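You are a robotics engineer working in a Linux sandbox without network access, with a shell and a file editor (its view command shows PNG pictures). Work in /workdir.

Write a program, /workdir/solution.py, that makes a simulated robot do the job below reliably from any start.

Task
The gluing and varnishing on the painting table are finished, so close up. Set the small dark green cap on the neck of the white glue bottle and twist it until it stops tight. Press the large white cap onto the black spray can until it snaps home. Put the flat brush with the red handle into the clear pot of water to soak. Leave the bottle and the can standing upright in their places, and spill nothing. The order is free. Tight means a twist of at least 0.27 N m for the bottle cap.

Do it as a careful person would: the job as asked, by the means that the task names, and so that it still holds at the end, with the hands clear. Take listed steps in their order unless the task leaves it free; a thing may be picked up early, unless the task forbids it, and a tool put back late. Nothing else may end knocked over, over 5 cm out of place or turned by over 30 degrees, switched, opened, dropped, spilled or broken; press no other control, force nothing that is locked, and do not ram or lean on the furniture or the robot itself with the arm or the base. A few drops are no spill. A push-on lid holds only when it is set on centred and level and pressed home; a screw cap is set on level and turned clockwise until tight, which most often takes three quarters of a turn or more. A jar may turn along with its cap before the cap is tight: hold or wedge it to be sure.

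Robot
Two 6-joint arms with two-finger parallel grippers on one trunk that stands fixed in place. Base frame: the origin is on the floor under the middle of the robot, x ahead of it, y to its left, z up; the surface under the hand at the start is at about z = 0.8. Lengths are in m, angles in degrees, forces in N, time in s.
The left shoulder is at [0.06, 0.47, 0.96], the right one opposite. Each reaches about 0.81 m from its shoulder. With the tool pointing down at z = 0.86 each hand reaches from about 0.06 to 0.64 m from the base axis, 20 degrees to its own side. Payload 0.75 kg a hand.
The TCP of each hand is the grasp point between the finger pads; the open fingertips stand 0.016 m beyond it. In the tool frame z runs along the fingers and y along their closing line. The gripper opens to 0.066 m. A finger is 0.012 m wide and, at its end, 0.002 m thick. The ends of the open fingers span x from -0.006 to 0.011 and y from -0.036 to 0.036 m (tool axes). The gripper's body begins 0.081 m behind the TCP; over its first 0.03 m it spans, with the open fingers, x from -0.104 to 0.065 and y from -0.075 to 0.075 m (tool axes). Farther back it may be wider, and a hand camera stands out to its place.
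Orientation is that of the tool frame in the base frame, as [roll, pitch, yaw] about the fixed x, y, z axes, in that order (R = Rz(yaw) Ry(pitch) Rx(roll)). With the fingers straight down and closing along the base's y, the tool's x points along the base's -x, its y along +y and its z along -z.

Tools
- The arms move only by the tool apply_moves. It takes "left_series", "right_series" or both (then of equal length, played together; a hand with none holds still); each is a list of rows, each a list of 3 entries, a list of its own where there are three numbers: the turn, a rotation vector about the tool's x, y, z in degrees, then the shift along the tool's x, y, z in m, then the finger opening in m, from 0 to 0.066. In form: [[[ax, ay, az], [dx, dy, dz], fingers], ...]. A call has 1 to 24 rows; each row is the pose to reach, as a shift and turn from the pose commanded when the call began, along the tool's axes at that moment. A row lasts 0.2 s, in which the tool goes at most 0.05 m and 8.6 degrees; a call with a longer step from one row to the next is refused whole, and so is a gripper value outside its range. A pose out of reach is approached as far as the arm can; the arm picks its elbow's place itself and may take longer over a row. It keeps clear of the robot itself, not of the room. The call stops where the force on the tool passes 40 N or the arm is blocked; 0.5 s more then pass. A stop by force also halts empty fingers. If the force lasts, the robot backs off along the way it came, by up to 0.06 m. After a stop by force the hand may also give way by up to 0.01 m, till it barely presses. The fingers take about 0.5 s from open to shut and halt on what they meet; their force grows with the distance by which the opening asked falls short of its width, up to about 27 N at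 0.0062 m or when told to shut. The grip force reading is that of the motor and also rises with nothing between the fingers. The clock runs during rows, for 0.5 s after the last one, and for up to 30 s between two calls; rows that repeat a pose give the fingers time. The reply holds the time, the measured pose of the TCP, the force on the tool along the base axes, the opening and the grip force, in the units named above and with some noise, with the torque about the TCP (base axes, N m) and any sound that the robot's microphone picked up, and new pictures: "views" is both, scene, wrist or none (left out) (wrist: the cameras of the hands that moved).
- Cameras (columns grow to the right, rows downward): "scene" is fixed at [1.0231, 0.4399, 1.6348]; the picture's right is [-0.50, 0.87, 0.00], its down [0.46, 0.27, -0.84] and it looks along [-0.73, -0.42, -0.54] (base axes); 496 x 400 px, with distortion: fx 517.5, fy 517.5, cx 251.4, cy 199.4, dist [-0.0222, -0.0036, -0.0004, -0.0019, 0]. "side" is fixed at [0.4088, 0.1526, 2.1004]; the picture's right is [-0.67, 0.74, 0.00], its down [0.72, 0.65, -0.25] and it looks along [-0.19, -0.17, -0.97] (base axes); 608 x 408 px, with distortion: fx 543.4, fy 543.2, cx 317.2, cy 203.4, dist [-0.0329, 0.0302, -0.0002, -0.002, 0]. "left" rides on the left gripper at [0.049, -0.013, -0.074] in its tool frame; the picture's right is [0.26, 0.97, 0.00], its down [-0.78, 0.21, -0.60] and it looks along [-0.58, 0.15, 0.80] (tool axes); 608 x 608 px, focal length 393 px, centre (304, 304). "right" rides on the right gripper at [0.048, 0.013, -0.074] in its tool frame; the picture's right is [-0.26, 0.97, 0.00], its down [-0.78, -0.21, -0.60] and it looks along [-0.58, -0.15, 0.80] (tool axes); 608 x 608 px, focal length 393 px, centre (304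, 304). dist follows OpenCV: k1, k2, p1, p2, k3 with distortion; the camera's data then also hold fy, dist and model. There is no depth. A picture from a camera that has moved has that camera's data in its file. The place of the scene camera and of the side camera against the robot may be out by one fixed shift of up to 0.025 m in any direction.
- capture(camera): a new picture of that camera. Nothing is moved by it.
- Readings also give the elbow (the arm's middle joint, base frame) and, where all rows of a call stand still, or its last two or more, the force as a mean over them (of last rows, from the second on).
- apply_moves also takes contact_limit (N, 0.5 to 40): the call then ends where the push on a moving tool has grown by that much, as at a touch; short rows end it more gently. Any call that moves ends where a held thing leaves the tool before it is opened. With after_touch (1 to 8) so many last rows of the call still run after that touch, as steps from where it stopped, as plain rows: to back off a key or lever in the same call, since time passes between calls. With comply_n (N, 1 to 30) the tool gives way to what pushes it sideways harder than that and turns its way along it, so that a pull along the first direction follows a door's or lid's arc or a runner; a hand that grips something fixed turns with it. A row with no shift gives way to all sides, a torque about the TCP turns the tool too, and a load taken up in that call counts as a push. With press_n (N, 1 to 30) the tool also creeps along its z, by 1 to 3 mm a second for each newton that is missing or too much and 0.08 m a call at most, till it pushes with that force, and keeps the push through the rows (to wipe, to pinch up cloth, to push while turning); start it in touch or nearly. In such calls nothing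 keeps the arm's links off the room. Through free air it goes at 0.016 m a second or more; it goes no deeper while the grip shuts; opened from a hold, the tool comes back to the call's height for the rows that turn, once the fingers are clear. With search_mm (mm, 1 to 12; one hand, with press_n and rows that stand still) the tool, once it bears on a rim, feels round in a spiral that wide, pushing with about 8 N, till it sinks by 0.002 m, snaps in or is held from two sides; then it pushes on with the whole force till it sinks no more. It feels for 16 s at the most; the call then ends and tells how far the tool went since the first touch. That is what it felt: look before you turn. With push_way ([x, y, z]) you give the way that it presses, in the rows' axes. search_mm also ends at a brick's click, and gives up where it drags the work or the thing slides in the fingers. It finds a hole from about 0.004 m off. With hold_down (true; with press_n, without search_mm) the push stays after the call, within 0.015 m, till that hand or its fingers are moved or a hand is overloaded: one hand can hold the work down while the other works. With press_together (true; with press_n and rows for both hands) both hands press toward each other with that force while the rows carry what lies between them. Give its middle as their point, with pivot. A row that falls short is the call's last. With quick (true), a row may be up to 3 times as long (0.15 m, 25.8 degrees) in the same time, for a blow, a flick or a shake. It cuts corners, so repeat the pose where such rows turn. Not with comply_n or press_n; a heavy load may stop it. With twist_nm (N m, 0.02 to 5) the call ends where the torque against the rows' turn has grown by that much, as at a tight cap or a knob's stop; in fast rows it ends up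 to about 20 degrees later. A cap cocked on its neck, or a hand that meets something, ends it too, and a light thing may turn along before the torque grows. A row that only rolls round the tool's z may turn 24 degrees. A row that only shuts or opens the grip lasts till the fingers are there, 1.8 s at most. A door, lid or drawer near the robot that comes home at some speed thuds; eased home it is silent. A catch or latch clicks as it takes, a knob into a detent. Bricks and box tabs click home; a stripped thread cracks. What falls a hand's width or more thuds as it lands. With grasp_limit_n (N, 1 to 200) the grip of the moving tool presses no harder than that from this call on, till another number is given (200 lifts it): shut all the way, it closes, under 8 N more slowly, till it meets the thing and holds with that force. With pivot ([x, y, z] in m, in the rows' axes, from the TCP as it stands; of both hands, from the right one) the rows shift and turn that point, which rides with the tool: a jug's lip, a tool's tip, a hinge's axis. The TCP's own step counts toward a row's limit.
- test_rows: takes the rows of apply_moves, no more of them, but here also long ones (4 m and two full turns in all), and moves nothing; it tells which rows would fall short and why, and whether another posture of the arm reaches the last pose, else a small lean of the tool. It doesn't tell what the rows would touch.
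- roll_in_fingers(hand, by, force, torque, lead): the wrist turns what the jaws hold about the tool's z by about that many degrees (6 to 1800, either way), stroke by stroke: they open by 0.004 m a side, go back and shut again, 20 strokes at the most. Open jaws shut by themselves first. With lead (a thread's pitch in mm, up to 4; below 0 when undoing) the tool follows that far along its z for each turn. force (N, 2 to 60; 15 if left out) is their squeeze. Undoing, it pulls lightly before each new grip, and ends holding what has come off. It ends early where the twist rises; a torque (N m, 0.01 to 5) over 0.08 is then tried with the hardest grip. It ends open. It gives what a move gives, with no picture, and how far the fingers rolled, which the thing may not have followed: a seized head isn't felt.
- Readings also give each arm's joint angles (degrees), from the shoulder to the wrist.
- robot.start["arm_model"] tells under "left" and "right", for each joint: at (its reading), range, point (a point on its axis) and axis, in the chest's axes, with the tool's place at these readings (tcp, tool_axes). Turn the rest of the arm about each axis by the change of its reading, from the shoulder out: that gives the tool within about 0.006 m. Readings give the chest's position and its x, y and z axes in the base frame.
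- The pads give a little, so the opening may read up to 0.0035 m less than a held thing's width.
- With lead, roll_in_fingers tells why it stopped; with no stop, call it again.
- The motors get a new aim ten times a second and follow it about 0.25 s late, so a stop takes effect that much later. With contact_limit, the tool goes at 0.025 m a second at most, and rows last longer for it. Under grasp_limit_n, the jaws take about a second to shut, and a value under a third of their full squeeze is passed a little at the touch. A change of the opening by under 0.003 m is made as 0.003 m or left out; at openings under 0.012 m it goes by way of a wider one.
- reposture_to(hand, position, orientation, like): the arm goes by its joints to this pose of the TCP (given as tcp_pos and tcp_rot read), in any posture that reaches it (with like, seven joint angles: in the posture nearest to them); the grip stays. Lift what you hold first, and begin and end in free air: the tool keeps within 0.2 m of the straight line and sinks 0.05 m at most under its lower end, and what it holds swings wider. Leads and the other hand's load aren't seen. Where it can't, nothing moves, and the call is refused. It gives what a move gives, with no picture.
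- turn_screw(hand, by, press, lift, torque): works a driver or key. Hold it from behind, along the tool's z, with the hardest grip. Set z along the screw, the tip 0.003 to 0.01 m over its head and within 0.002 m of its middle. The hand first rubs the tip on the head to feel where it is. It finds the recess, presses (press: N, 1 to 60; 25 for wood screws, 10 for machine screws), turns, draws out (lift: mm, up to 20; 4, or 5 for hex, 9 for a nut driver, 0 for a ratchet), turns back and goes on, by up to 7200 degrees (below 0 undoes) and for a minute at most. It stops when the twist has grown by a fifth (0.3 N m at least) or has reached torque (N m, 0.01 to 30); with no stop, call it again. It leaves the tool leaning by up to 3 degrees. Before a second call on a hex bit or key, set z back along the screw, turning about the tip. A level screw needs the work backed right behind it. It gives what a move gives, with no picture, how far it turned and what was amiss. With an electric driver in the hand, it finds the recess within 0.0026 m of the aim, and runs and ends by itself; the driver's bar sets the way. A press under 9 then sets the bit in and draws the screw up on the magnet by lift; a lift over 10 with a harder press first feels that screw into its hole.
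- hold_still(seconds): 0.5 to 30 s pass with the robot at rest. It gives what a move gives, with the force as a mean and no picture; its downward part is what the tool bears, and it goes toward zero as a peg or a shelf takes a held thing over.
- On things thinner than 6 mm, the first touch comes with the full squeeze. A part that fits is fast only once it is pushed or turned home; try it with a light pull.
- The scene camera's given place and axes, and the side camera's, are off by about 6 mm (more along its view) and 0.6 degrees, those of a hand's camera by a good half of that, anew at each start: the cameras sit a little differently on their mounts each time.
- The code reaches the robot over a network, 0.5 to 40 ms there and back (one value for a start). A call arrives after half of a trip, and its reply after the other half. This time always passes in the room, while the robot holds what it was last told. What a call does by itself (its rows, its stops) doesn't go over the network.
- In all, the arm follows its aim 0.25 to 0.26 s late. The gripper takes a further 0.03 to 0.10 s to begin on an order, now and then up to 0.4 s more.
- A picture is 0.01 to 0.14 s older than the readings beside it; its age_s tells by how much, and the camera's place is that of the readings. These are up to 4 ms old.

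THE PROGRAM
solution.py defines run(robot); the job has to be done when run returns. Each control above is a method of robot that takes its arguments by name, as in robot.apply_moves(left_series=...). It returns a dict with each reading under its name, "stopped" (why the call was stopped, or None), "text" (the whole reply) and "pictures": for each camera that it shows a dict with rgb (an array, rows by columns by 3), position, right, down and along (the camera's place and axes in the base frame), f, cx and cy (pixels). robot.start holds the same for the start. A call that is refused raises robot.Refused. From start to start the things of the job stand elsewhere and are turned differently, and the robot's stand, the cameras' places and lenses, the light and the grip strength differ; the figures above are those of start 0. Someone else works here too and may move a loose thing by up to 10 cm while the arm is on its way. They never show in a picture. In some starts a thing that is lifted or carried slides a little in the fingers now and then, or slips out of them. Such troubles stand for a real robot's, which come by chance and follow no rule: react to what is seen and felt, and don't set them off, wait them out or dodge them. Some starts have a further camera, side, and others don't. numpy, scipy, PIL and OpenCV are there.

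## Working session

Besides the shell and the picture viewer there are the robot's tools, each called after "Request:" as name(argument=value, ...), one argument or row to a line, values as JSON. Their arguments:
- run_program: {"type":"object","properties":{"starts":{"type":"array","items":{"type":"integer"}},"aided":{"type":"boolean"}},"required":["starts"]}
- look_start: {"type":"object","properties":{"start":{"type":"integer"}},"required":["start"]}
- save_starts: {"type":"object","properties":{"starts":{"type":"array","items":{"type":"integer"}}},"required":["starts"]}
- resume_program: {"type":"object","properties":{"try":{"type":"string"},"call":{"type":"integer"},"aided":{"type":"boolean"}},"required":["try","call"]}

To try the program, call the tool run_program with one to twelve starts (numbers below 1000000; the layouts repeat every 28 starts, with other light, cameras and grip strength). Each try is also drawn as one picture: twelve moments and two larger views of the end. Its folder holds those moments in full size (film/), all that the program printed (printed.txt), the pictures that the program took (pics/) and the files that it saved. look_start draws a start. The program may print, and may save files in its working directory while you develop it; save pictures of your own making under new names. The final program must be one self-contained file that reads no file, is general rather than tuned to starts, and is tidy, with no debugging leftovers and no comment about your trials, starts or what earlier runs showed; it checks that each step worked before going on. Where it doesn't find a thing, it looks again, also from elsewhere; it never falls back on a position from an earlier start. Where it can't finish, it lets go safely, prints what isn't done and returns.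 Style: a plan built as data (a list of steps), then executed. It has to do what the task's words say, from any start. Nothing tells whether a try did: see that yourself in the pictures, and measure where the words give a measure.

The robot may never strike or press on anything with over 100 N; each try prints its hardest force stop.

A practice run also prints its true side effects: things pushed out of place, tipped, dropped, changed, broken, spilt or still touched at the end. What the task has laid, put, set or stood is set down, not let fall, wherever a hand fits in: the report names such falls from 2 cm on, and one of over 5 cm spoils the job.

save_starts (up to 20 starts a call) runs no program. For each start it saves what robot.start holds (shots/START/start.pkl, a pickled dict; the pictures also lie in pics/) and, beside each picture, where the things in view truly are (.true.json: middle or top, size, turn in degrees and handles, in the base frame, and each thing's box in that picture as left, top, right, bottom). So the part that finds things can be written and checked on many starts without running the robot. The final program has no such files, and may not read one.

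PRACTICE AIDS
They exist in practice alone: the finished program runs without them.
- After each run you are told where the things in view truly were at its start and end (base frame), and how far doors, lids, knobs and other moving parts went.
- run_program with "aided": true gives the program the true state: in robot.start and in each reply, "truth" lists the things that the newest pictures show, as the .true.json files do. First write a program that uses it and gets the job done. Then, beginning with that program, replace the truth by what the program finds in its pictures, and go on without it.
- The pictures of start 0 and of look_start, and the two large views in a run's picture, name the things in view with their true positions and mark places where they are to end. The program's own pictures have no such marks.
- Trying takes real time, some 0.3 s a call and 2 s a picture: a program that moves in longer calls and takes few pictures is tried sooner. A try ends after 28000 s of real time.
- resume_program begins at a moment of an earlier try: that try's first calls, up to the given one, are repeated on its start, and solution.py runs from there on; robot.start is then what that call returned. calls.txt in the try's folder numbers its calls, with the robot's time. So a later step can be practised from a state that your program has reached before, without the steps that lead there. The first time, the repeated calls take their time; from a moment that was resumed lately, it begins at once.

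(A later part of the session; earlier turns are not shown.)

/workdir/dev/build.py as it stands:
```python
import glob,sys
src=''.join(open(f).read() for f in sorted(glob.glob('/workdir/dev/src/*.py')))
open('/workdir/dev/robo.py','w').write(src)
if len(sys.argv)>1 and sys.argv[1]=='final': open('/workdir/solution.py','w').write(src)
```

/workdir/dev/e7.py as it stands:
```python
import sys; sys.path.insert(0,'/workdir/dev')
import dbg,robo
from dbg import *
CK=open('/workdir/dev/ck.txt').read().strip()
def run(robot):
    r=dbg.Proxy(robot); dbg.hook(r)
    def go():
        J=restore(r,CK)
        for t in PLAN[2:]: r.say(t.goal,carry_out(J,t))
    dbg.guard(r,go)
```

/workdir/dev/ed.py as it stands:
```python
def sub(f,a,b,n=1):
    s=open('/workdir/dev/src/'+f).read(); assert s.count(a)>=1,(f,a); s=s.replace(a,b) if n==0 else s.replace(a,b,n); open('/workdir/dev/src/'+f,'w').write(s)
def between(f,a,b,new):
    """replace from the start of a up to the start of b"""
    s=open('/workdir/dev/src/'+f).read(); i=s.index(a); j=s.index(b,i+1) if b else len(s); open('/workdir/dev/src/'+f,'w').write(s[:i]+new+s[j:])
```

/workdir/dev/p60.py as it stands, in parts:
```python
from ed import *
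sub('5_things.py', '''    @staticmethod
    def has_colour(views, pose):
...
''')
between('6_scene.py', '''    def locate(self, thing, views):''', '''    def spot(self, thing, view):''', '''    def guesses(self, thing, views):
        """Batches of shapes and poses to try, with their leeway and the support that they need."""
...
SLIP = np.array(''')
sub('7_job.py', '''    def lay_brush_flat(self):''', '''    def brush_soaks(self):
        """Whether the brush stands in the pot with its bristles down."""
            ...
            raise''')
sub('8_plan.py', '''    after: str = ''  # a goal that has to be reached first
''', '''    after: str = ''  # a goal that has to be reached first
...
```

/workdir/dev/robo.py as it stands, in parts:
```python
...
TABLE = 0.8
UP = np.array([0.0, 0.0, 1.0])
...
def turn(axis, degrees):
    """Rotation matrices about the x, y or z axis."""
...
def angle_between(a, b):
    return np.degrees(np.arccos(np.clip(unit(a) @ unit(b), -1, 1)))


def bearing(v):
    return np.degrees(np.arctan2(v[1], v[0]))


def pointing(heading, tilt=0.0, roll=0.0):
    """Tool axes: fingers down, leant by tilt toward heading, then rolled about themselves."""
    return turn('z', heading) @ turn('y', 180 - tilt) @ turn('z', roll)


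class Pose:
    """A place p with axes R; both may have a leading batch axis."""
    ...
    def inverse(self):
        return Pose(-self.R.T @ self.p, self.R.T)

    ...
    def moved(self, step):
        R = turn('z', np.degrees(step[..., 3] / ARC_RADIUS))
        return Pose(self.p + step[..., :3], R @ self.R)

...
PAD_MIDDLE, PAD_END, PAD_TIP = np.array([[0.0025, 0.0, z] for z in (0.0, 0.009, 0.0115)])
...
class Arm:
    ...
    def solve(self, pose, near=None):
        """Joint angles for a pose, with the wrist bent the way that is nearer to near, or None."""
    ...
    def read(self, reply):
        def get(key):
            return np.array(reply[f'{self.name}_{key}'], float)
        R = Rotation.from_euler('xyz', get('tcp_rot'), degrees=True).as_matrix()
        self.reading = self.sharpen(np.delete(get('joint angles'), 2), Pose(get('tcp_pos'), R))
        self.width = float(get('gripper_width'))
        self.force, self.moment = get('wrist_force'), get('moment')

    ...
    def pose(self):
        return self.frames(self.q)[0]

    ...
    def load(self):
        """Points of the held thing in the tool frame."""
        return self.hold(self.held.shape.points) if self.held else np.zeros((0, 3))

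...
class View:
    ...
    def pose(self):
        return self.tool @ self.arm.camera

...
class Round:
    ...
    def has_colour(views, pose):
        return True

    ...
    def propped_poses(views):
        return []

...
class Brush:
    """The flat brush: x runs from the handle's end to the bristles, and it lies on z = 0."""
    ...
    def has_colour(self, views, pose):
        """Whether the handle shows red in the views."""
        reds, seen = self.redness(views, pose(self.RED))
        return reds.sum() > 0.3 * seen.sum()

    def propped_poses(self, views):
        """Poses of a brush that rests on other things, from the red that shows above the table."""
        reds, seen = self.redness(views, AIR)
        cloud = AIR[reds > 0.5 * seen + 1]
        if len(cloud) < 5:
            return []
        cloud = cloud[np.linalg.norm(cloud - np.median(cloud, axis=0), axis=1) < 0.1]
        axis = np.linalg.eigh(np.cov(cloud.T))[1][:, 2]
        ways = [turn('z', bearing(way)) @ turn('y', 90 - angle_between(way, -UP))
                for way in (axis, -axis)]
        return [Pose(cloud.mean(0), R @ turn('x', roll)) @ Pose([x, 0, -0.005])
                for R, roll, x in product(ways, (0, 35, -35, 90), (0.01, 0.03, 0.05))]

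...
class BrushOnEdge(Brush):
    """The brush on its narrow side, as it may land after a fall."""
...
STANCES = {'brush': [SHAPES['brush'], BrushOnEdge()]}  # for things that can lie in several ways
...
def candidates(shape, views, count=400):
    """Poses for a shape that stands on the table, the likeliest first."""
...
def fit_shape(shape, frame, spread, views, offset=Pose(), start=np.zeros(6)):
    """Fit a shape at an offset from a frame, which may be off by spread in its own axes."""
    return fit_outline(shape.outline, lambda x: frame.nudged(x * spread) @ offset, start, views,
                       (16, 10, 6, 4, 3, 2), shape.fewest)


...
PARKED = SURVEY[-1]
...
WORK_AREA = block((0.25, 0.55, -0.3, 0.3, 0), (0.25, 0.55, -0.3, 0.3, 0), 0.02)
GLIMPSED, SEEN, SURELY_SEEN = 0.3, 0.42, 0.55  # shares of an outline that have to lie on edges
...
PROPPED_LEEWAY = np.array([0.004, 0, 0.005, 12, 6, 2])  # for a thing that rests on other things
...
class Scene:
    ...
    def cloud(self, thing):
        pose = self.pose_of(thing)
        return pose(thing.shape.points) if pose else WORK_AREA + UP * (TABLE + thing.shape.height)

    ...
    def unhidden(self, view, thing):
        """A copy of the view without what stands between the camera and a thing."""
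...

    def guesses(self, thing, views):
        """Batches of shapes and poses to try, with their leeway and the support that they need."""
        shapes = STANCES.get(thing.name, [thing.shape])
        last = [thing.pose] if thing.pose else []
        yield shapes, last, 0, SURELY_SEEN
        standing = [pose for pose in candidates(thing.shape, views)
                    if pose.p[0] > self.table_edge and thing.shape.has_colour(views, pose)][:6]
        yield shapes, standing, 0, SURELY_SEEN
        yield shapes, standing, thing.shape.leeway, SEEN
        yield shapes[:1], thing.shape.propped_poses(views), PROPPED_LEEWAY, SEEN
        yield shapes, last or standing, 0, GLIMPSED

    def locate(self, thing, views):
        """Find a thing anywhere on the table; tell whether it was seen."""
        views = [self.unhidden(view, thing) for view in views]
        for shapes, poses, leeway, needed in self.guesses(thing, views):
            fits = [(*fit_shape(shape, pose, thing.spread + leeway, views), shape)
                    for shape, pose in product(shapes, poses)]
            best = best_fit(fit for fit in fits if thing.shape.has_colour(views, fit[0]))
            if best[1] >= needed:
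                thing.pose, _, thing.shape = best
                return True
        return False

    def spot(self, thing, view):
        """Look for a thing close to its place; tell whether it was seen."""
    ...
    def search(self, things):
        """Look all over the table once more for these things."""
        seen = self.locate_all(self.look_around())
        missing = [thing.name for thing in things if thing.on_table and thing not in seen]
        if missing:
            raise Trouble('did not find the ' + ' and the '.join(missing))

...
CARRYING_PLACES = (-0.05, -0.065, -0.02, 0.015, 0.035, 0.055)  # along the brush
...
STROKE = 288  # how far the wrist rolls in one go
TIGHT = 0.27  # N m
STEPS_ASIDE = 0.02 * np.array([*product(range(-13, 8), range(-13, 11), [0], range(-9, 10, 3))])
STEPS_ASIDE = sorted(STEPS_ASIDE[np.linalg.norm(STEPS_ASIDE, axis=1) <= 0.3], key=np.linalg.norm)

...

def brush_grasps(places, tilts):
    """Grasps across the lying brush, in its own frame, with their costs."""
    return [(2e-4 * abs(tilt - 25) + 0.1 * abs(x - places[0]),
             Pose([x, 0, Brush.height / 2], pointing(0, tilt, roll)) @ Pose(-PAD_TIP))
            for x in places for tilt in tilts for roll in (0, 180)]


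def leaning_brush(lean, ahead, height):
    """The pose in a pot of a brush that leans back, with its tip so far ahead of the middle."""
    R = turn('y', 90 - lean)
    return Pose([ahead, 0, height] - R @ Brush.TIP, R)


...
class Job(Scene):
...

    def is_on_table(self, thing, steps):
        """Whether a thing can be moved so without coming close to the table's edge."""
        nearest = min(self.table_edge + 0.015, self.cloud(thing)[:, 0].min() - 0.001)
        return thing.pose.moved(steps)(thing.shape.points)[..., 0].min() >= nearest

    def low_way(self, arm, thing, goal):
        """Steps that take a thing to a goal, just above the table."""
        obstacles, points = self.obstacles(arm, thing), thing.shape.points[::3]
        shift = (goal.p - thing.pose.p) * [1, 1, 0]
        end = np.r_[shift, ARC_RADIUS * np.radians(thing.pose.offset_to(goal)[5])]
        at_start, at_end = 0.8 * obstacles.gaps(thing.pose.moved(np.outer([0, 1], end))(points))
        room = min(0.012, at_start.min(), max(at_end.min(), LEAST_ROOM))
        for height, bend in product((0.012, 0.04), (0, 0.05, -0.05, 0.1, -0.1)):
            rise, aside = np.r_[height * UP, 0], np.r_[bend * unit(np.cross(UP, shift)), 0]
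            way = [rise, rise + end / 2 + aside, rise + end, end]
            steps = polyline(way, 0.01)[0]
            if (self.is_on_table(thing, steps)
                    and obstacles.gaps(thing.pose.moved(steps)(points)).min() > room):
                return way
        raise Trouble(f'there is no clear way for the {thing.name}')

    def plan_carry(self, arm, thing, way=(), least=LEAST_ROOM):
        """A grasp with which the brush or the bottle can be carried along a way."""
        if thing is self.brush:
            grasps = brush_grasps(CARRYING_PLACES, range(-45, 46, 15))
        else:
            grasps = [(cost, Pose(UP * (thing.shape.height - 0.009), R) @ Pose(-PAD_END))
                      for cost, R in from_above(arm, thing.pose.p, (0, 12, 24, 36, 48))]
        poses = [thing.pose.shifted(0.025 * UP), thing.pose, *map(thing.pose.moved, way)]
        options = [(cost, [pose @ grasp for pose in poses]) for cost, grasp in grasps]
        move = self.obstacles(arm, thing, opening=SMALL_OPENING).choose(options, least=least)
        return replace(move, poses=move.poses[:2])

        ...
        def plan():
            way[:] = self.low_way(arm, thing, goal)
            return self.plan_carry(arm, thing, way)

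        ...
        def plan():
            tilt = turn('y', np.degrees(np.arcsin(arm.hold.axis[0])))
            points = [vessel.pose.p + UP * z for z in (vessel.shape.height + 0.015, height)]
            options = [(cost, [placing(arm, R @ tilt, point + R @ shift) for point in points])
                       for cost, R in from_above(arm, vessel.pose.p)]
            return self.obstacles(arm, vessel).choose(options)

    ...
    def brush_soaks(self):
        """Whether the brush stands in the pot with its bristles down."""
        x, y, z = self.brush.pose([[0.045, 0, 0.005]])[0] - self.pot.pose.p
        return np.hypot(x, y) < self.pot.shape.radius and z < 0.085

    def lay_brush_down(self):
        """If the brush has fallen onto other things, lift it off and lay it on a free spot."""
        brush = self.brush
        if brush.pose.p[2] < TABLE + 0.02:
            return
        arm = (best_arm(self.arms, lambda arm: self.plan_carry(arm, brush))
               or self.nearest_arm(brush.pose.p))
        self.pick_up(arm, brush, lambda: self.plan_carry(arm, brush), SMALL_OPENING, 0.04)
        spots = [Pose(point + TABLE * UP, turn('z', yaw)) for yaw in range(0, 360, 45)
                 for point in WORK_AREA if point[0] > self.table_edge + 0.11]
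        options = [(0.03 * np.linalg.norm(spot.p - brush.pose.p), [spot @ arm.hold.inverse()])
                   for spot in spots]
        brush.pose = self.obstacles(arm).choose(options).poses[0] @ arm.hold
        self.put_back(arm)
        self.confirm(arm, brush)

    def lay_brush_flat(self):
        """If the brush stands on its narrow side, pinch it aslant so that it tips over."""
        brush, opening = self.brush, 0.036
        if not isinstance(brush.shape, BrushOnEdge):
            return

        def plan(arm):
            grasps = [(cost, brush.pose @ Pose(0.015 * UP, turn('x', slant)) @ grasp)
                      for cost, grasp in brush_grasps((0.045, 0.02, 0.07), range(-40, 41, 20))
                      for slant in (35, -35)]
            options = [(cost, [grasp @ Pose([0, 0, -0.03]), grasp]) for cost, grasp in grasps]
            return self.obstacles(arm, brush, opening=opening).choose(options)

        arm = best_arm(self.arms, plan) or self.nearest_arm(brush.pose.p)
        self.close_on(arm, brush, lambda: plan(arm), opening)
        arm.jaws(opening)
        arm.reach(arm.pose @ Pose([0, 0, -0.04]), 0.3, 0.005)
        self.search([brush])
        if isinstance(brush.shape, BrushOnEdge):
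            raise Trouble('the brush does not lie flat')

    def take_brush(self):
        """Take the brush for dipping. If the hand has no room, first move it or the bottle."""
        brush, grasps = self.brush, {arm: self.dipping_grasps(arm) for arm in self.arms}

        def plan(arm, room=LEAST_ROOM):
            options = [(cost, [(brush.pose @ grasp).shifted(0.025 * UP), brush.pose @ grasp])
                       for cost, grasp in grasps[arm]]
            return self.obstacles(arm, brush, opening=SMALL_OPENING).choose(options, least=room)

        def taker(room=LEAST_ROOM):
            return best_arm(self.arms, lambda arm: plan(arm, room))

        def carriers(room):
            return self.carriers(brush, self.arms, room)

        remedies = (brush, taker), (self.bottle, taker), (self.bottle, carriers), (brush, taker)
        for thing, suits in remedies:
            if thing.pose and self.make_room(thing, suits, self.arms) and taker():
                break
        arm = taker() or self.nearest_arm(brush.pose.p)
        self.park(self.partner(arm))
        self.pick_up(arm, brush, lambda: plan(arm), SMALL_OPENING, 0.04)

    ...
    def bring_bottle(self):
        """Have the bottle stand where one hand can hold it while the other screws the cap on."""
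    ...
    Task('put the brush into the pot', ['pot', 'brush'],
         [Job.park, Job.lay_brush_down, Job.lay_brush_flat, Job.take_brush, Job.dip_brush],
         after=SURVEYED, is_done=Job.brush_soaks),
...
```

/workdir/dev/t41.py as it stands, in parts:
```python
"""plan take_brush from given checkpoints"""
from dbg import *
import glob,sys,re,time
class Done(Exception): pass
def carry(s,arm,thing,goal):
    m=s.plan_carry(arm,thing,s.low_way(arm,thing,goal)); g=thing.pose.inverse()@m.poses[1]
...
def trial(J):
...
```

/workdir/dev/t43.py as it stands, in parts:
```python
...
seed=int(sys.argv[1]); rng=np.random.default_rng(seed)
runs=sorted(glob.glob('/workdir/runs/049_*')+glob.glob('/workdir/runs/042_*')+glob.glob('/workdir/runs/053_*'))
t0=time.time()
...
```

```bash
cd /workdir/dev; export OMP_NUM_THREADS=1; cat t47.py; cp robo.py robo_before.py; python - <<'EOF'
from ed import *
between('7_job.py','def brush_grasps(places, tilts):','def leaning_brush(','''def brush_grasps(places, tilts, slants=(0,)):
    """Grasps across the lying brush, in its own frame, with their costs; aslant is a last resort."""
    return [(2e-4 * abs(tilt - 25) + 0.1 * abs(x - places[0]) + 0.004 * abs(slant),
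             Pose([x, 0, Brush.height / 2 + 1.5e-4 * abs(slant)], turn('x', slant))
             @ Pose(R=pointing(0, tilt, roll)) @ Pose(-PAD_TIP))
            for x, tilt, roll, slant in product(places, tilts, (0, 180), slants)]


'''.replace('''"""Grasps across the lying brush, in its own frame, with their costs; aslant is a last resort."""''','''"""Grasps across the lying brush, in its own frame, with their costs. A slant costs most."""'''))
sub('7_job.py','brush_grasps(CARRYING_PLACES, range(-45, 46, 15))','brush_grasps(CARRYING_PLACES, range(-45, 46, 15), (0, 12, -12))')
sub('5_things.py','(0, 35, -35, 90)','(0, 35, -35)')
between('6_scene.py','''    def guesses(self, thing, views):''','''            best = best_fit(fit for fit in fits if thing.shape.has_colour''','''    def guesses(self, thing, views):
        """Batches of poses to try in turn, with their leeway and the support that they need."""
        last = [thing.pose] if thing.pose else []
        yield last, 0, SURELY_SEEN
        standing = [pose for pose in candidates(thing.shape, views)
                    if pose.p[0] > self.table_edge and thing.shape.has_colour(views, pose)][:6]
        yield standing, 0, SURELY_SEEN
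        yield standing, thing.shape.leeway, SEEN
        yield thing.shape.propped_poses(views), PROPPED_LEEWAY, SEEN
        yield last or standing, 0, GLIMPSED

    def locate(self, thing, views):
        """Find a thing anywhere on the table; tell whether it was seen."""
        views = [self.unhidden(view, thing) for view in views]
        for poses, leeway, needed in self.guesses(thing, views):
            fits = [(*fit_shape(shape, pose, thing.spread + leeway, views), shape)
                    for shape in STANCES.get(thing.name, [thing.shape]) for pose in poses]
''')
sub('8_plan.py','Job.lay_brush_down, Job.lay_brush_flat','Job.lay_brush_flat, Job.lay_brush_down')
EOF
python build.py; awk 'length>100' robo.py
cat > t62.py <<'EOF'
from dbg import *
import glob,sys,time,robo
fs=[sorted(glob.glob(d+'/views_*.pkl'))[0] for d in sorted(glob.glob('/workdir/runs/06[23]_*')) if glob.glob(d+'/views_*.pkl')]
bf=robo.best_fit; log=[]
def best_fit(fits):
    fits=list(fits); log.append({n:round(float(max([f[1] for f in fits if type(f[2]).__name__==n],default=0)),2) for n in('Brush','BrushOnEdge')}); return bf(fits)
robo.best_fit=best_fit
for f in fs:
    J,views,truth=pickle.load(open(f,'rb')); t=time.time(); log.clear()
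    ok=J.locate(J.brush,views); p=J.brush.pose; T=truth.get('small brush',{})
    print(f[14:-14],ok,type(J.brush.shape).__name__,p.p.round(3),round(bearing(p.R[:,0])),round(angle_between(p.axis,UP)),'truth',T.get('centre'),T.get('yaw'),T.get('tilt'),log[-1],len(log),'soaks',J.brush_soaks(),'%.0fs'%(time.time()-t),flush=True)
EOF
timeout 300 python t62.py
```

```text
"""plan take_brush at its first call in many runs"""
from t41 import *
runs=sorted(sum([glob.glob('/workdir/runs/%s_*'%k) for k in('036','037','039','040','042','049','052','053','058')],[]),key=lambda d:int(d.split('start')[1])%28)
runs=[d for d in runs if len(sys.argv)<3 or str(int(d.split('start')[1])%28) in sys.argv[2:]]
for d in runs[int(sys.argv[1])::2]:
    n=int(re.search(r'(\d+) ===== take_brush',open(d+'/dev.txt').read())[1])
    J=pickle.load(open(d+'/ck_%03d.pkl'%n,'rb'))[0]
    print(int(d.split('start')[1])%28,d[-12:],J.brush.pose.p[:2].round(3),round(bearing(J.brush.pose.R[:,0])),trial(J).replace('np.float64',''),flush=True)
062_start0 True BrushOnEdge [ 0.385 -0.112  0.894] 95 88 truth [0.373, -0.111, 0.896] 105.0 72 {'Brush': 0.52, 'BrushOnEdge': 0.53} 4 soaks True 15s
062_start1 True Brush [0.319 0.01  0.874] 179 48 truth [0.314, 0.009, 0.873] 177.0 48 {'Brush': 0.57, 'BrushOnEdge': 0.5} 4 soaks False 15s
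062_start2 True Brush [ 0.423 -0.025  0.919] 45 4 truth [0.42, -0.024, 0.924] 45.0 1 {'Brush': 0.62, 'BrushOnEdge': 0.59} 4 soaks False 15s
062_start3 True BrushOnEdge [ 0.355 -0.119  0.869] -145 74 truth [0.342, -0.11, 0.872] -148.0 47 {'Brush': 0.65, 'BrushOnEdge': 0.67} 4 soaks False 14s
062_start4 True Brush [ 0.432 -0.105  0.92 ] -30 7 truth [0.433, -0.109, 0.924] -30.0 1 {'Brush': 0.61, 'BrushOnEdge': 0.58} 4 soaks False 15s
062_start5 True Brush [0.371 0.116 0.803] 177 0 truth [0.363, 0.115, 0.805] 177.0 0 {'Brush': 0.66, 'BrushOnEdge': 0.42} 1 soaks False 0s
063_start10 True Brush [0.513 0.036 0.808] -161 4 truth [0.516, 0.037, 0.811] -161.0 173 {'Brush': 0.61, 'BrushOnEdge': 0.46} 3 soaks False 12s
063_start11 True BrushOnEdge [ 0.369 -0.021  0.921] 78 69 truth [0.378, -0.015, 0.925] 76.0 3 {'Brush': 0.66, 'BrushOnEdge': 0.69} 4 soaks False 17s
063_start18 True Brush [ 0.329 -0.044  0.802] 94 0 truth [0.328, -0.042, 0.805] 94.0 0 {'Brush': 0.56, 'BrushOnEdge': 0.36} 1 soaks False 0s
063_start7 False Brush [ 0.365 -0.001  0.803] 11 0 truth [0.42, -0.242, 0.805] -125.0 180 {'Brush': 0.0, 'BrushOnEdge': 0.0} 5 soaks False 12s
063_start8 True BrushOnEdge [ 0.44  -0.002  0.921] -99 3 truth [0.443, -0.005, 0.931] -99.0 90 {'Brush': 0.62, 'BrushOnEdge': 0.65} 4 soaks False 15s
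063_start9 True Brush [ 0.456 -0.239  0.802] 72 3 truth [0.458, -0.238, 0.805] 74.0 180 {'Brush': 0.56, 'BrushOnEdge': 0.44} 3 soaks False 11s
```

```bash
cd /workdir/dev; export OMP_NUM_THREADS=1; python - <<'EOF'
from ed import *
sub('5_things.py','(0, 35, -35)','(0, 35, -35, 90)')
between('6_scene.py','''    def guesses(self, thing, views):''','''            best = best_fit(fit for fit in fits if thing.shape.has_colour''','''    def guesses(self, thing, views):
        """Batches of shapes and poses to try, with their leeway and the support that they need."""
        shapes = STANCES.get(thing.name, [thing.shape])
        last = [thing.pose] if thing.pose else []
        yield shapes, last, 0, SURELY_SEEN
        standing = [pose for pose in candidates(thing.shape, views)
                    if pose.p[0] > self.table_edge and thing.shape.has_colour(views, pose)][:6]
        yield shapes, standing, 0, SURELY_SEEN
        yield shapes, standing, thing.shape.leeway, SEEN
        yield shapes[:1], thing.shape.propped_poses(views), PROPPED_LEEWAY, SEEN
        yield shapes, last or standing, 0, GLIMPSED

    def locate(self, thing, views):
        """Find a thing anywhere on the table; tell whether it was seen."""
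        views = [self.unhidden(view, thing) for view in views]
        for shapes, poses, leeway, needed in self.guesses(thing, views):
            fits = [(*fit_shape(shape, pose, thing.spread + leeway, views), shape)
                    for shape, pose in product(shapes, poses)]
''')
sub('7_job.py','''        brush, opening = self.brush, 0.036
''','''        brush, opening = self.brush, 0.036
        if abs(brush.pose.R[2, 1]) > 0.9:  # it stands so on top of other things
            middle, heading = brush.pose([[0, 0, 0.005]])[0], bearing(brush.pose.R[:, 0])
            brush.shape = BrushOnEdge()
            brush.pose = Pose(middle - BrushOnEdge.STANCE.p, turn('z', heading))
''')
# keep the steps in the order of the plan
s=open('src/7_job.py').read()
i=s.index('    def lay_brush_down'); j=s.index('    def lay_brush_flat'); k=s.index('    def take_brush')
open('src/7_job.py','w').write(s[:i]+s[j:k]+s[i:j]+s[k:])
EOF
python build.py; awk 'length>100' robo.py
cat > t63.py <<'EOF'
from t41 import *
for d in sorted(glob.glob('/workdir/runs/060_*')+glob.glob('/workdir/runs/058_*')+glob.glob('/workdir/runs/053_*'),key=lambda d:int(d.split('start')[1])%28):
    n=int(re.search(r'(\d+) ===== take_brush',open(d+'/dev.txt').read())[1])
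    J=pickle.load(open(d+'/ck_%03d.pkl'%n,'rb'))[0]
    print(int(d.split('start')[1])%28,d[-12:],trial(J).replace('np.float64',''),flush=True)
EOF
(timeout 200 python t63.py > n1.txt &) ; mkdir -p /tmp/old; cp robo_before.py /tmp/old/robo.py; cp dbg.py t41.py t63.py harness.py /tmp/old/; (cd /tmp/old; timeout 200 python t63.py > /workdir/dev/n0.txt); sleep 15; wc -l n0.txt n1.txt; diff <(sed 's/ [0-9]*s$//' n0.txt) <(sed 's/ [0-9]*s$//' n1.txt)
echo /workdir/runs/063_start8/ck_094.pkl > ck.txt; sed -i 's/PLAN\[2:\]/PLAN[2:3]/' e7.py; cp e7.py ../solution.py
```

```text
  30 n0.txt
  30 n1.txt
  60 total
23,24c23,24
< 22 060_start190 ok [('brush', 'left', [0.0, 0.12], 0, (0.055), 0, 10), ('left', 24)]
< 22 058_start190 ok [('brush', 'left', [0.0, 0.12], 0, (0.055), 0, 10), ('left', 24)]
---
> 22 060_start190 ok [('brush', 'left', [0.0, 0.1], 0, (-0.02), 19, 19), ('left', 28)]
> 22 058_start190 ok [('brush', 'left', [0.0, 0.1], 0, (-0.02), 19, 19), ('left', 28)]
```

Request:
resume_program(
  try="063_start8",
  call=94,
  aided=true,
)

```text
start 8: the program ran to its end; ended at 492 s after 165 calls; force stops 1, the hardest at 65 N; side effects: none; picture: runs/064_start8/film.png
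truly, at the start (base frame, m): glue bottle middle [0.391, 0.112, 0.878], turned -96.0 degrees; spray can middle [0.463, -0.127, 0.905], turned -136.0 degrees; small brush middle [0.321, -0.095, 0.805], turned -110.0 degrees; brush pot middle [0.446, -0.002, 0.86], turned 99.0 degrees; spray nozzle middle [0.463, -0.127, 1.022], slid to -0.0 (shut 0.0, open 0.003); bottle cap middle [0.34, 0.18, 0.809], turned -90.0 degrees; spray can cap middle [0.36, -0.26, 0.827], turned -90.0 degrees
truly, at the end (base frame, m): glue bottle middle [0.391, 0.112, 0.878], turned -96.0 degrees; spray can middle [0.463, -0.127, 0.905], turned -136.0 degrees; small brush middle [0.464, -0.021, 0.895], turned 129.0 degrees; brush pot middle [0.446, -0.002, 0.86], turned 99.0 degrees; spray nozzle middle [0.463, -0.127, 1.022], slid to -0.0 (shut 0.0, open 0.003); bottle cap middle [0.34, 0.18, 0.809], turned -90.0 degrees; spray can cap middle [0.36, -0.26, 0.827], turned -90.0 degrees
truly, parts that move: spray nozzle slides from 0 (shut) to 3 (open) mm: -0 at the start, -0 to -0 on the way, -0 at the end
Trouble while trying to put the brush into the pot: stopped in row 1 (left hand): the force on the tool passed its limit at 65 N (the readings are from after the stop); the commanded pose is now the measured one.
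```

```bash
cd /workdir/runs; grep -E "LOCATE brush|=====|!!!|hold brush|locate brush|put the|jaws|reach" 064_start8/dev.txt | cut -c1-200 | head -48; cd ../dev; python - <<'EOF'
import pickle
L=pickle.load(open('/workdir/runs/064_start8/log.pkl','rb'))
for i,l in enumerate(L):
    if l.get('stopped'):
        for m in L[i-5:i+2]: print({k:m[k] for k in m if k in('time_s','left_tcp_pos','left_wrist_force','left_gripper_width')})
EOF
```

```text
 94 ===== park 205.9
 94 ===== lay_brush_flat 205.9
 95 jaws left 0.036 -> 0.036 at [0.2722, 0.3477, 1.1529]
 98 locate brush 1 True sup 0.49 p [0.4427, 0.0005, 0.9208] moved [0.9, 2.1, 1.2] err [-0.3, 5.5]
102 reach left [0.4106, -0.0488, 0.9712] calls 4 err [-0.5, 0.8, 2.0] [-0.2, 0.3, -0.5] q [60.0, 32.0, 69.0, -18.0, 42.0, 145.0]
103 locate brush 1 True sup 0.59 p [0.4423, 0.0002, 0.9214] moved [-0.4, -0.3, 0.6] err [-0.7, 5.2]
105 reach left [0.4105, -0.0494, 0.9717] calls 2 err [-0.2, 0.1, 0.2] [0.1, -0.1, 0.4] q [60.0, 32.0, 69.0, -19.0, 43.0, 145.0]
108 reach left [0.4251, -0.0618, 0.9487] calls 3 err [0.9, -0.2, 1.8] [0.0, 0.5, 0.3] q [59.0, 37.0, 64.0, -18.0, 41.0, 144.0]
109 jaws left 0.0 -> 0.0063 at [0.4258, -0.0626, 0.9477]
110 jaws left 0.036 -> 0.0364 at [0.4267, -0.0618, 0.9482]
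112 reach left [0.4072, -0.0452, 0.9789] calls 2 err [-0.3, 1.4, 0.7] [-0.1, -0.3, -0.2] q [60.0, 31.0, 70.0, -19.0, 43.0, 145.0]
147 LOCATE brush 14 True sup 0.61 p [0.4375, 0.0034, 0.9212] moved [-4.8, 3.2, -0.2] err [-0.5, 3.4]
147 ===== lay_brush_down 296.7
148 jaws left 0.048 -> 0.0483 at [0.273, 0.348, 1.1531]
151 locate brush 1 True sup 0.61 p [0.4377, 0.0036, 0.9231] moved [0.2, 0.2, 1.9] err [-0.3, 3.6]
155 reach left [0.4418, 0.0571, 0.9643] calls 4 err [0.1, 0.5, 2.2] [0.1, 0.0, 0.0] q [39.0, 31.0, 69.0, 27.0, 65.0, -64.0]
156 locate brush 1 True sup 0.6 p [0.4377, 0.0037, 0.924] moved [-0.1, 0.1, 0.9] err [-0.3, 3.7]
162 reach left [0.4416, 0.0572, 0.9652] calls 6 err [-0.0, -0.5, -0.2] [0.0, -0.1, -0.2] q [39.0, 30.0, 69.0, 27.0, 65.0, -64.0]
164 reach left [0.4416, 0.0572, 0.9402] calls 2 err [-0.3, -0.2, -0.3] [-0.2, -0.2, 0.1] q [39.0, 31.0, 72.0, 28.0, 61.0, -66.0]
165 jaws left 0.0 -> 0.0157 at [0.4413, 0.057, 0.94]
167 reach left [0.4413, 0.057, 0.98] calls 2 err [-0.4, 0.6, -0.9] [0.0, 0.1, 0.0] q [39.0, 30.0, 67.0, 27.0, 67.0, -62.0]
168 hold brush sup 0.66 p [-36.8, -0.2, 39.8] change [1.3, -0.5, -0.9] [-0.4, -0.0, -0.7] w 0.0157 truth ([0.438, 0.0, 0.966], -94.0, 1)
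172 reach left [0.4418, 0.0571, 1.0009] calls 4 err [1.0, -0.8, -1.6] [0.2, 0.5, -0.5] q [39.0, 29.0, 64.0, 26.0, 71.0, -60.0]
173 reach left [0.4411, 0.0587, 1.0218] calls 1 err [0.7, -0.8, 0.9] [0.3, 0.1, 0.3] q [39.0, 29.0, 60.0, 25.0, 75.0, -59.0]
175 hold brush sup 0.76 p [-35.4, -0.6, 38.8] change [1.4, -0.4, -1.0] [-0.1, 1.7, -0.1] w 0.0157 truth ([0.532, 0.012, 0.847], -91.0, 1)
182 reach left [0.5326, 0.0706, 0.8181] calls 7 err [-3.5, -2.4, -15.3] [-0.6, 5.2, 1.6] q [33.0, 52.0, 55.0, 26.0, 60.0, -70.0]
184 !!!!! Trouble('stopped in row 1 (left hand): the force on the tool passed its limit at 65 N (the readings are from after the stop); the commanded pose is now the measured one')
184 ===== make_safe 347.2
185 jaws left 0.066 -> 0.0655 at [0.5238, 0.0765, 0.8339]
186 reach left [0.525, 0.1029, 0.8877] calls 1 err [1.2, -0.9, 0.4] [-0.3, -0.4, 0.2] q [31.0, 44.0, 60.0, 25.0, 65.0, -71.0]
224 LOCATE brush 14 True sup 0.66 p [0.5233, 0.0213, 0.8105] moved [-4.9, -5.9, -3.3] err [0.3, 4.3]
224 ===== park 427.1
224 ===== lay_brush_flat 427.1
224 ===== lay_brush_down 427.1
224 ===== take_brush 427.1
225 jaws left 0.048 -> 0.0479 at [0.2731, 0.3462, 1.1541]
228 locate brush 1 True sup 0.71 p [0.5231, 0.0209, 0.8114] moved [-0.3, -0.4, 0.9] err [0.1, 3.9]
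231 reach left [0.5218, 0.0723, 0.8549] calls 3 err [-0.2, 1.0, 0.6] [-0.0, -0.0, -0.1] q [35.0, 48.0, 57.0, 22.0, 60.0, 117.0]
232 locate brush 1 True sup 0.71 p [0.5232, 0.0203, 0.8119] moved [0.2, -0.6, 0.6] err [0.2, 3.3]
235 reach left [0.5217, 0.0717, 0.8555] calls 3 err [0.0, 0.4, 0.3] [-0.1, 0.1, -0.3] q [35.0, 48.0, 57.0, 22.0, 60.0, 117.0]
237 reach left [0.5217, 0.0717, 0.8305] calls 2 err [1.1, -0.2, -0.4] [0.2, 0.3, 0.1] q [35.0, 50.0, 59.0, 23.0, 57.0, 115.0]
238 jaws left 0.0 -> 0.0154 at [0.5217, 0.0709, 0.8305]
240 reach left [0.5217, 0.0709, 0.8705] calls 2 err [-0.7, 0.6, 0.1] [-0.2, -0.1, -0.1] q [35.0, 47.0, 56.0, 22.0, 62.0, 118.0]
241 hold brush sup 0.84 p [39.9, -1.4, 31.6] change [1.8, -1.6, -6.6] [0.3, 3.9, -0.5] w 0.0154 truth ([0.523, 0.017, 0.854], -89.0, 4)
241 ===== dip_brush 459.0
244 hold brush sup 0.86 p [40.3, -1.4, 30.0] change [0.4, -0.0, -1.6] [-0.1, 1.0, -0.0] w 0.0154 truth ([0.429, 0.112, 1.063], 128.0, 48)
247 reach left [0.4754, -0.0345, 1.079] calls 3 err [1.0, -1.2, 2.4] [0.2, 0.2, 0.1] q [51.0, 34.0, 47.0, 0.0, 54.0, -1.0]
248 hold brush sup 0.84 p [39.9, -1.2, 31.3] change [-0.4, 0.2, 1.3] [-0.2, -1.2, 0.1] w 0.0154 truth ([0.473, -0.035, 1.021], 127.0, 73)
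{'time_s': 342.8, 'left_tcp_pos': [0.5336, 0.0654, 0.8336], 'left_wrist_force': [-8.4, -0.9, 25.7], 'left_gripper_width': 0.0136}
{'time_s': 343.7, 'left_tcp_pos': [0.5323, 0.0683, 0.8332], 'left_wrist_force': [3.6, -10.6, 26.7], 'left_gripper_width': 0.0136}
{'time_s': 344.7, 'left_tcp_pos': [0.5308, 0.0704, 0.8337], 'left_wrist_force': [-3.3, -7.5, 27.5], 'left_gripper_width': 0.0136}
{'time_s': 345.6, 'left_tcp_pos': [0.53, 0.0725, 0.8335], 'left_wrist_force': [-8.2, -7.0, 27.5], 'left_gripper_width': 0.0136}
{'time_s': 346.5, 'left_tcp_pos': [0.5299, 0.073, 0.8333], 'left_wrist_force': [-3.2, -6.5, 32.5], 'left_gripper_width': 0.0136}
{'time_s': 347.2, 'left_tcp_pos': [0.5238, 0.0735, 0.8343], 'left_wrist_force': [-15.1, 10.5, 0.6], 'left_gripper_width': 0.0458}
{'time_s': 349.1, 'left_tcp_pos': [0.5235, 0.0733, 0.8344], 'left_wrist_force': [1.6, -0.9, 1.3], 'left_gripper_width': 0.0655}
```

```bash
cd /workdir/dev; export OMP_NUM_THREADS=1; python - <<'EOF'
from ed import *
old=open('src_old10/7_job.py').read()
between('7_job.py','def brush_grasps(places, tilts','def leaning_brush(',old[old.index('def brush_grasps('):old.index('def leaning_brush(')])
sub('7_job.py','range(-45, 46, 15), (0, 12, -12))','range(-45, 46, 15))')
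between('7_job.py','    def is_on_table(self, thing, steps):','    def low_way(','''    def is_on_table(self, thing, steps):
        """Whether a thing can be moved so without getting farther off the table's bare strip."""
        near, far = self.table_edge + BARE_STRIP
        now, then = self.cloud(thing)[:, 0], thing.pose.moved(steps)(thing.shape.points)[..., 0]
        return min(near, now.min() - 0.001) <= then.min() and then.max() <= max(far, now.max() + 0.02)

'''.replace('''        return min(near, now.min() - 0.001) <= then.min() and then.max() <= max(far, now.max() + 0.02)
''','''        return (then.min() >= min(near, now.min() - 0.001)
                and then.max() <= max(far, now.max() + 0.01))
'''))
sub('7_job.py','''        spots = [Pose(point + TABLE * UP, turn('z', yaw)) for yaw in range(0, 360, 45)
                 for point in WORK_AREA if point[0] > self.table_edge + 0.11]
''','''        middle = self.table_edge + BARE_STRIP.mean()
        spots = [Pose([middle + x, y, TABLE], turn('z', yaw)) for x, y, yaw in product(
            (0, -0.04, 0.04), np.arange(-0.3, 0.3, 0.02), range(0, 360, 30))
            if not x or 60 <= yaw % 180 <= 120]
''')
sub('7_job.py','''TIGHT = 0.27  # N m
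''','''TIGHT = 0.27  # N m
BARE_STRIP = np.array([0.015, 0.24])  # from the table's edge; beyond it lies the raised sheet
''')
EOF
python build.py; awk 'length>100' robo.py
cat > t64.py <<'EOF'
from t41 import *
class Stop(Exception): pass
for d in sorted(glob.glob('/workdir/runs/06[234]_*')):
    t=open(d+'/dev.txt').read()
    m=re.search(r'===== lay_brush_down[^\n]*\n(?:(?!=====)[^\n]*\n)*?\s*\d+ hold brush',t)
    if not m: continue
    n=int(re.findall(r'(\d+) ===== lay_brush_down',t[:m.end()])[-1])
    J=pickle.load(open(d+'/ck_%03d.pkl'%n,'rb'))[0]
    def pick_up(s,arm,thing,plan,*a):
        mv=plan(); q=arm.solve(mv.poses[0],mv.posture); arm.reading=q-arm.offsets; arm.hold=mv.poses[1].inverse()@thing.pose; arm.held=thing; arm.width=0.015
    def put_back(s,arm):
        x=s.brush.pose(s.brush.shape.points)[:,0]; print(d[-12:],'edge %.3f'%s.table_edge,s.brush.pose.p.round(3),round(bearing(s.brush.pose.R[:,0])),'x',x.min().round(3),x.max().round(3),end=' '); arm.held=None; arm.reading=PARKED-arm.offsets; arm.width=0.048
    pu=Job.pick_up; Job.pick_up=pick_up; Job.put_back=put_back; Job.confirm=lambda *a:None
    J.lay_brush_down(); Job.pick_up=pu; print(trial(J).replace('np.float64',''),flush=True)
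EOF
cat > t65.py <<'EOF'
from t41 import *
for d in sorted(glob.glob('/workdir/runs/060_*')+glob.glob('/workdir/runs/058_*')+glob.glob('/workdir/runs/053_*'),key=lambda d:int(d.split('start')[1])%28):
    n=int(re.search(r'(\d+) ===== bring_bottle',open(d+'/dev.txt').read()+' 0 ===== bring_bottle')[1])
    if not n: continue
    J=pickle.load(open(d+'/ck_%03d.pkl'%n,'rb'))[0]; J.moves=[]; home=J.bottle.pose
    def carry(s,arm,thing,goal):
        w=s.low_way(arm,thing,goal); s.plan_carry(arm,thing,w); s.moves.append((np.round(goal.p-thing.pose.p,2)[:2].tolist(),np.round(w[1],3).tolist())); thing.pose=goal
    Job.carry=carry
    try:
        J.bring_bottle()
        if J.moves: J.carry(J.twister,J.bottle,home)
        o='ok'
    except Trouble as e: o=str(e)
    print(int(d.split('start')[1])%28,d[-12:],'edge %.3f'%J.table_edge,'xmax %.3f'%(home.p[0]+0.027-J.table_edge),o,J.moves[:1],flush=True)
EOF
(timeout 100 python t64.py; timeout 100 python t65.py) > n2.txt 2>&1 & timeout 150 python t63.py > n1.txt; wait; diff <(sed 's/ [0-9]*s$//' n0.txt) <(sed 's/ [0-9]*s$//' n1.txt); cut -c1-170 n2.txt
```

```text
ok [('left', 29)] 1s
ok [('right', 19)] 1s
ok [('right', 31)] 1s
ok [('right', 25)] 1s
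ok [('right', 26)] 1s
ok [('brush', 'left', [0.0, 0.06], 0, (0.055), 15, 26), ('left', 26)] 2s
ok [('right', 17)] 1s
ok [('right', 23)] 1s
ok [('brush', 'right', [-0.02, -0.02], 0, (0.055), 15, 30), ('right', 21)] 2s
ok [('right', 29)] 1s
ok [('right', 19)] 1s
ok [('right', 25)] 1s
s/064_start8 edge 0.242 [ 0.33 -0.04  0.8 ] -60 x 0.281 0.387 ok [('left', 27)] 1s
0 058_start196 edge 0.194 xmax 0.181 ok []
1 058_start197 edge 0.188 xmax 0.231 ok [([-0.04, -0.1], [-0.02, -0.05, 0.012, 0.0])]
2 058_start198 edge 0.248 xmax 0.211 ok [([-0.06, -0.14], [-0.03, -0.07, 0.012, 0.0])]
3 058_start199 edge 0.244 xmax 0.189 ok [([0.04, 0.02], [0.02, 0.01, 0.012, 0.0])]
6 060_start230 edge 0.190 xmax 0.244 there is no clear way for the bottle [([-0.02, -0.06], [-0.01, -0.03, 0.012, 0.0])]
11 058_start207 edge 0.194 xmax 0.192 ok [([-0.08, -0.12], [0.002, -0.088, 0.012, 0.0])]
12 058_start208 edge 0.238 xmax 0.188 ok [([-0.04, -0.06], [-0.02, -0.03, 0.012, 0.0])]
13 053_start153 edge 0.290 xmax 0.210 ok [([-0.1, -0.1], [-0.05, -0.05, 0.04, 0.0])]
13 053_start181 edge 0.292 xmax 0.210 ok [([-0.1, -0.1], [-0.05, -0.05, 0.04, 0.0])]
14 060_start238 edge 0.186 xmax 0.249 there is no clear way for the bottle [([-0.02, 0.06], [-0.01, 0.03, 0.012, 0.0])]
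14 053_start182 edge 0.186 xmax 0.247 there is no clear way for the bottle [([-0.02, 0.04], [-0.01, 0.02, 0.012, 0.0])]
15 060_start239 edge 0.188 xmax 0.249 there is no clear way for the bottle [([-0.04, -0.06], [-0.02, -0.03, 0.012, 0.0])]
15 053_start183 edge 0.188 xmax 0.249 there is no clear way for the bottle [([-0.04, -0.06], [-0.02, -0.03, 0.012, 0.0])]
16 053_start184 edge 0.246 xmax 0.191 ok []
17 060_start241 edge 0.194 xmax 0.229 ok [([-0.14, 0.06], [-0.07, 0.03, 0.012, 0.0])]
17 053_start157 edge 0.194 xmax 0.227 ok [([-0.1, 0.04], [-0.05, 0.02, 0.012, 0.0])]
```

```bash
cd /workdir/dev; export OMP_NUM_THREADS=1; python - <<'EOF'
from ed import *
old=open('src_old10/7_job.py').read()
between('7_job.py','    def is_on_table(self, thing, steps):','    def low_way(',old[old.index('    def is_on_table('):old.index('    def low_way(')])
sub('7_job.py','''BARE_STRIP = np.array([0.015, 0.24])  # from the table's edge; beyond it lies the raised sheet
''','''BARE_STRIP = 0.25  # the table's width in front of the raised sheet
''')
between('7_job.py','        middle = self.table_edge + BARE_STRIP.mean()','        options = [(0.03 * np.linalg.norm(spot.p','''        spots = [Pose([self.table_edge + BARE_STRIP / 2, y, TABLE], turn('z', yaw))
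                 for y in np.arange(-0.3, 0.3, 0.02) for yaw in range(0, 360, 20)]
''')
EOF
python build.py; awk 'length>100' robo.py; sed -i "s|t=open(d+'/dev.txt').read()|t=open(d+'/dev.txt').read().split('DROPPED')[-1]|" t64.py; timeout 100 python t64.py | cut -c1-200; diff final_v2.py robo.py; python -m pyflakes robo.py
```

```text
s/062_start1 edge 0.192 [ 0.317 -0.04   0.8  ] -40 x 0.244 0.397 ok [('right', 29)] 1s
s/062_start2 edge 0.246 [ 0.371 -0.06   0.8  ] -40 x 0.298 0.451 ok [('left', 24)] 1s
s/062_start3 edge 0.246 [0.371 0.02  0.8  ] 0 x 0.275 0.465 ok [('right', 29)] 1s
s/062_start4 edge 0.242 [ 0.367 -0.06   0.8  ] 20 x 0.276 0.456 ok [('right', 29)] 1s
ok [('brush', 'left', [0.0, 0.06], 0, (0.055), 15, 26), ('left', 26)] 2s
/063_start11 edge 0.196 [ 0.321 -0.06   0.8  ] -40 x 0.248 0.401 ok [('left', 28)] 1s
ok [('brush', 'right', [-0.02, -0.02], 0, (0.055), 15, 30), ('right', 21)] 2s
s/064_start8 edge 0.242 [ 0.367 -0.14   0.8  ] -40 x 0.294 0.447 ok [('right', 30)] 1s
6a7
> from collections.abc import Callable
813a815,818
>     @staticmethod
>     def propped_poses(views):
>         return []
> 
858a864,873
>     @staticmethod
>     def redness(views, points):
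>         """For each point: how many views show it red, and how many show it at all."""
>         reds = seen = 0
>         for view in views:
>             pixels, (red, green, blue) = view.project(points), np.moveaxis(view.image, 2, 0)
>             reds = reds + view.look_up(view.free * (red > 1.6 * np.maximum(green, blue)), pixels)
>             seen = seen + view.look_up(view.free, pixels)
>         return reds, seen
> 
861,865c876,890
<         spots = [(view, view.project(self.RED, pose)) for view in views]
<         red, green, blue = np.vstack([
<             view.look_up(view.image, pixels)[view.look_up(view.free, pixels) > 0]
<             for view, pixels in spots]).T
<         return np.sum((red > 1.6 * green) & (red > 1.6 * blue)) > 0.3 * len(red)
---
>         reds, seen = self.redness(views, pose(self.RED))
>         return reds.sum() > 0.3 * seen.sum()
> 
>     def propped_poses(self, views):
>         """Poses of a brush that rests on other things, from the red that shows above the table."""
>         reds, seen = self.redness(views, AIR)
>         cloud = AIR[reds > 0.5 * seen + 1]
>         if len(cloud) < 5:
>             return []
>         cloud = cloud[np.linalg.norm(cloud - np.median(cloud, axis=0), axis=1) < 0.1]
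>         axis = np.linalg.eigh(np.cov(cloud.T))[1][:, 2]
>         ways = [turn('z', bearing(way)) @ turn('y', 90 - angle_between(way, -UP))
>                 for way in (axis, -axis)]
>         return [Pose(cloud.mean(0), R @ turn('x', roll)) @ Pose([x, 0, -0.005])
>                 for R, roll, x in product(ways, (0, 35, -35, 90), (0.01, 0.03, 0.05))]
912a938
> AIR = np.mgrid[0.2:0.65:0.005, -0.45:0.45:0.005, TABLE + 0.025:TABLE + 0.2:0.005].reshape(3, -1).T
996a1023
> PROPPED_LEEWAY = np.array([0.004, 0, 0.005, 12, 6, 2])  # for a thing that rests on other things
1088a1116,1127
>     def guesses(self, thing, views):
>         """Batches of shapes and poses to try, with their leeway and the support that they need."""
>         shapes = STANCES.get(thing.name, [thing.shape])
>         last = [thing.pose] if thing.pose else []
>         yield shapes, last, 0, SURELY_SEEN
>         standing = [pose for pose in candidates(thing.shape, views)
>                     if pose.p[0] > self.table_edge and thing.shape.has_colour(views, pose)][:6]
>         yield shapes, standing, 0, SURELY_SEEN
>         yield shapes, standing, thing.shape.leeway, SEEN
>         yield shapes[:1], thing.shape.propped_poses(views), PROPPED_LEEWAY, SEEN
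>         yield shapes, last or standing, 0, GLIMPSED
> 
1092,1098c1131,1133
<         guesses = [guess for guess in candidates(thing.shape, views)
<                    if guess.p[0] > self.table_edge and thing.shape.has_colour(views, guess)][:6]
<         last, leeway = [thing.pose] if thing.pose else [], thing.shape.leeway
<         for poses, extra, needed in ((last, 0, SURELY_SEEN), (guesses, 0, SURELY_SEEN),
<                                      (guesses, leeway, SEEN), (last or guesses, 0, GLIMPSED)):
<             fits = [(*fit_shape(shape, pose, thing.spread + extra, views), shape)
<                     for shape in STANCES.get(thing.name, [thing.shape]) for pose in poses]
---
>         for shapes, poses, leeway, needed in self.guesses(thing, views):
>             fits = [(*fit_shape(shape, pose, thing.spread + leeway, views), shape)
>                     for shape, pose in product(shapes, poses)]
1263c1298
<         goal.p[2] += max(0, place.p[2] + 0.005 - goal([PAD_TIP])[0, 2])  # spare the fingertips
---
>         goal.p[2] += max(0, place.p[2] + 0.007 - goal([PAD_TIP])[0, 2])  # spare the fingertips
1324a1360
> BARE_STRIP = 0.25  # the table's width in front of the raised sheet
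1579a1616,1620
>     def brush_soaks(self):
>         """Whether the brush stands in the pot with its bristles down."""
>         x, y, z = self.brush.pose([[0.045, 0, 0.005]])[0] - self.pot.pose.p
>         return np.hypot(x, y) < self.pot.shape.radius and z < 0.085
> 
1582a1624,1627
>         if abs(brush.pose.R[2, 1]) > 0.9:  # it stands so on top of other things
>             middle, heading = brush.pose([[0, 0, 0.005]])[0], bearing(brush.pose.R[:, 0])
>             brush.shape = BrushOnEdge()
>             brush.pose = Pose(middle - BrushOnEdge.STANCE.p, turn('z', heading))
1600a1646,1661
>     def lay_brush_down(self):
>         """If the brush has fallen onto other things, lift it off and lay it on a free spot."""
>         brush = self.brush
>         if brush.pose.p[2] < TABLE + 0.02:
>             return
>         arm = (best_arm(self.arms, lambda arm: self.plan_carry(arm, brush))
>                or self.nearest_arm(brush.pose.p))
>         self.pick_up(arm, brush, lambda: self.plan_carry(arm, brush), SMALL_OPENING, 0.04)
>         spots = [Pose([self.table_edge + BARE_STRIP / 2, y, TABLE], turn('z', yaw))
>                  for y in np.arange(-0.3, 0.3, 0.02) for yaw in range(0, 360, 20)]
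>         options = [(0.03 * np.linalg.norm(spot.p - brush.pose.p), [spot @ arm.hold.inverse()])
>                    for spot in spots]
>         brush.pose = self.obstacles(arm).choose(options).poses[0] @ arm.hold
>         self.put_back(arm)
>         self.confirm(arm, brush)
> 
1635c1696
<         if brush.pose.p[2] < TABLE + 0.05:
---
>         if not self.brush_soaks():
1760a1822
>     is_done: Callable = None  # for a goal that a slip may bring about
1769c1831,1832
<          [Job.park, Job.lay_brush_flat, Job.take_brush, Job.dip_brush], after=SURVEYED),
---
>          [Job.park, Job.lay_brush_flat, Job.lay_brush_down, Job.take_brush, Job.dip_brush],
>          after=SURVEYED, is_done=Job.brush_soaks),
1788,1789c1851,1853
<             for step in task.steps:
<                 step(job)
---
>             if not (task.is_done and task.is_done(job)):
>                 for step in task.steps:
>                     step(job)
python3.13: No module named pyflakes
```

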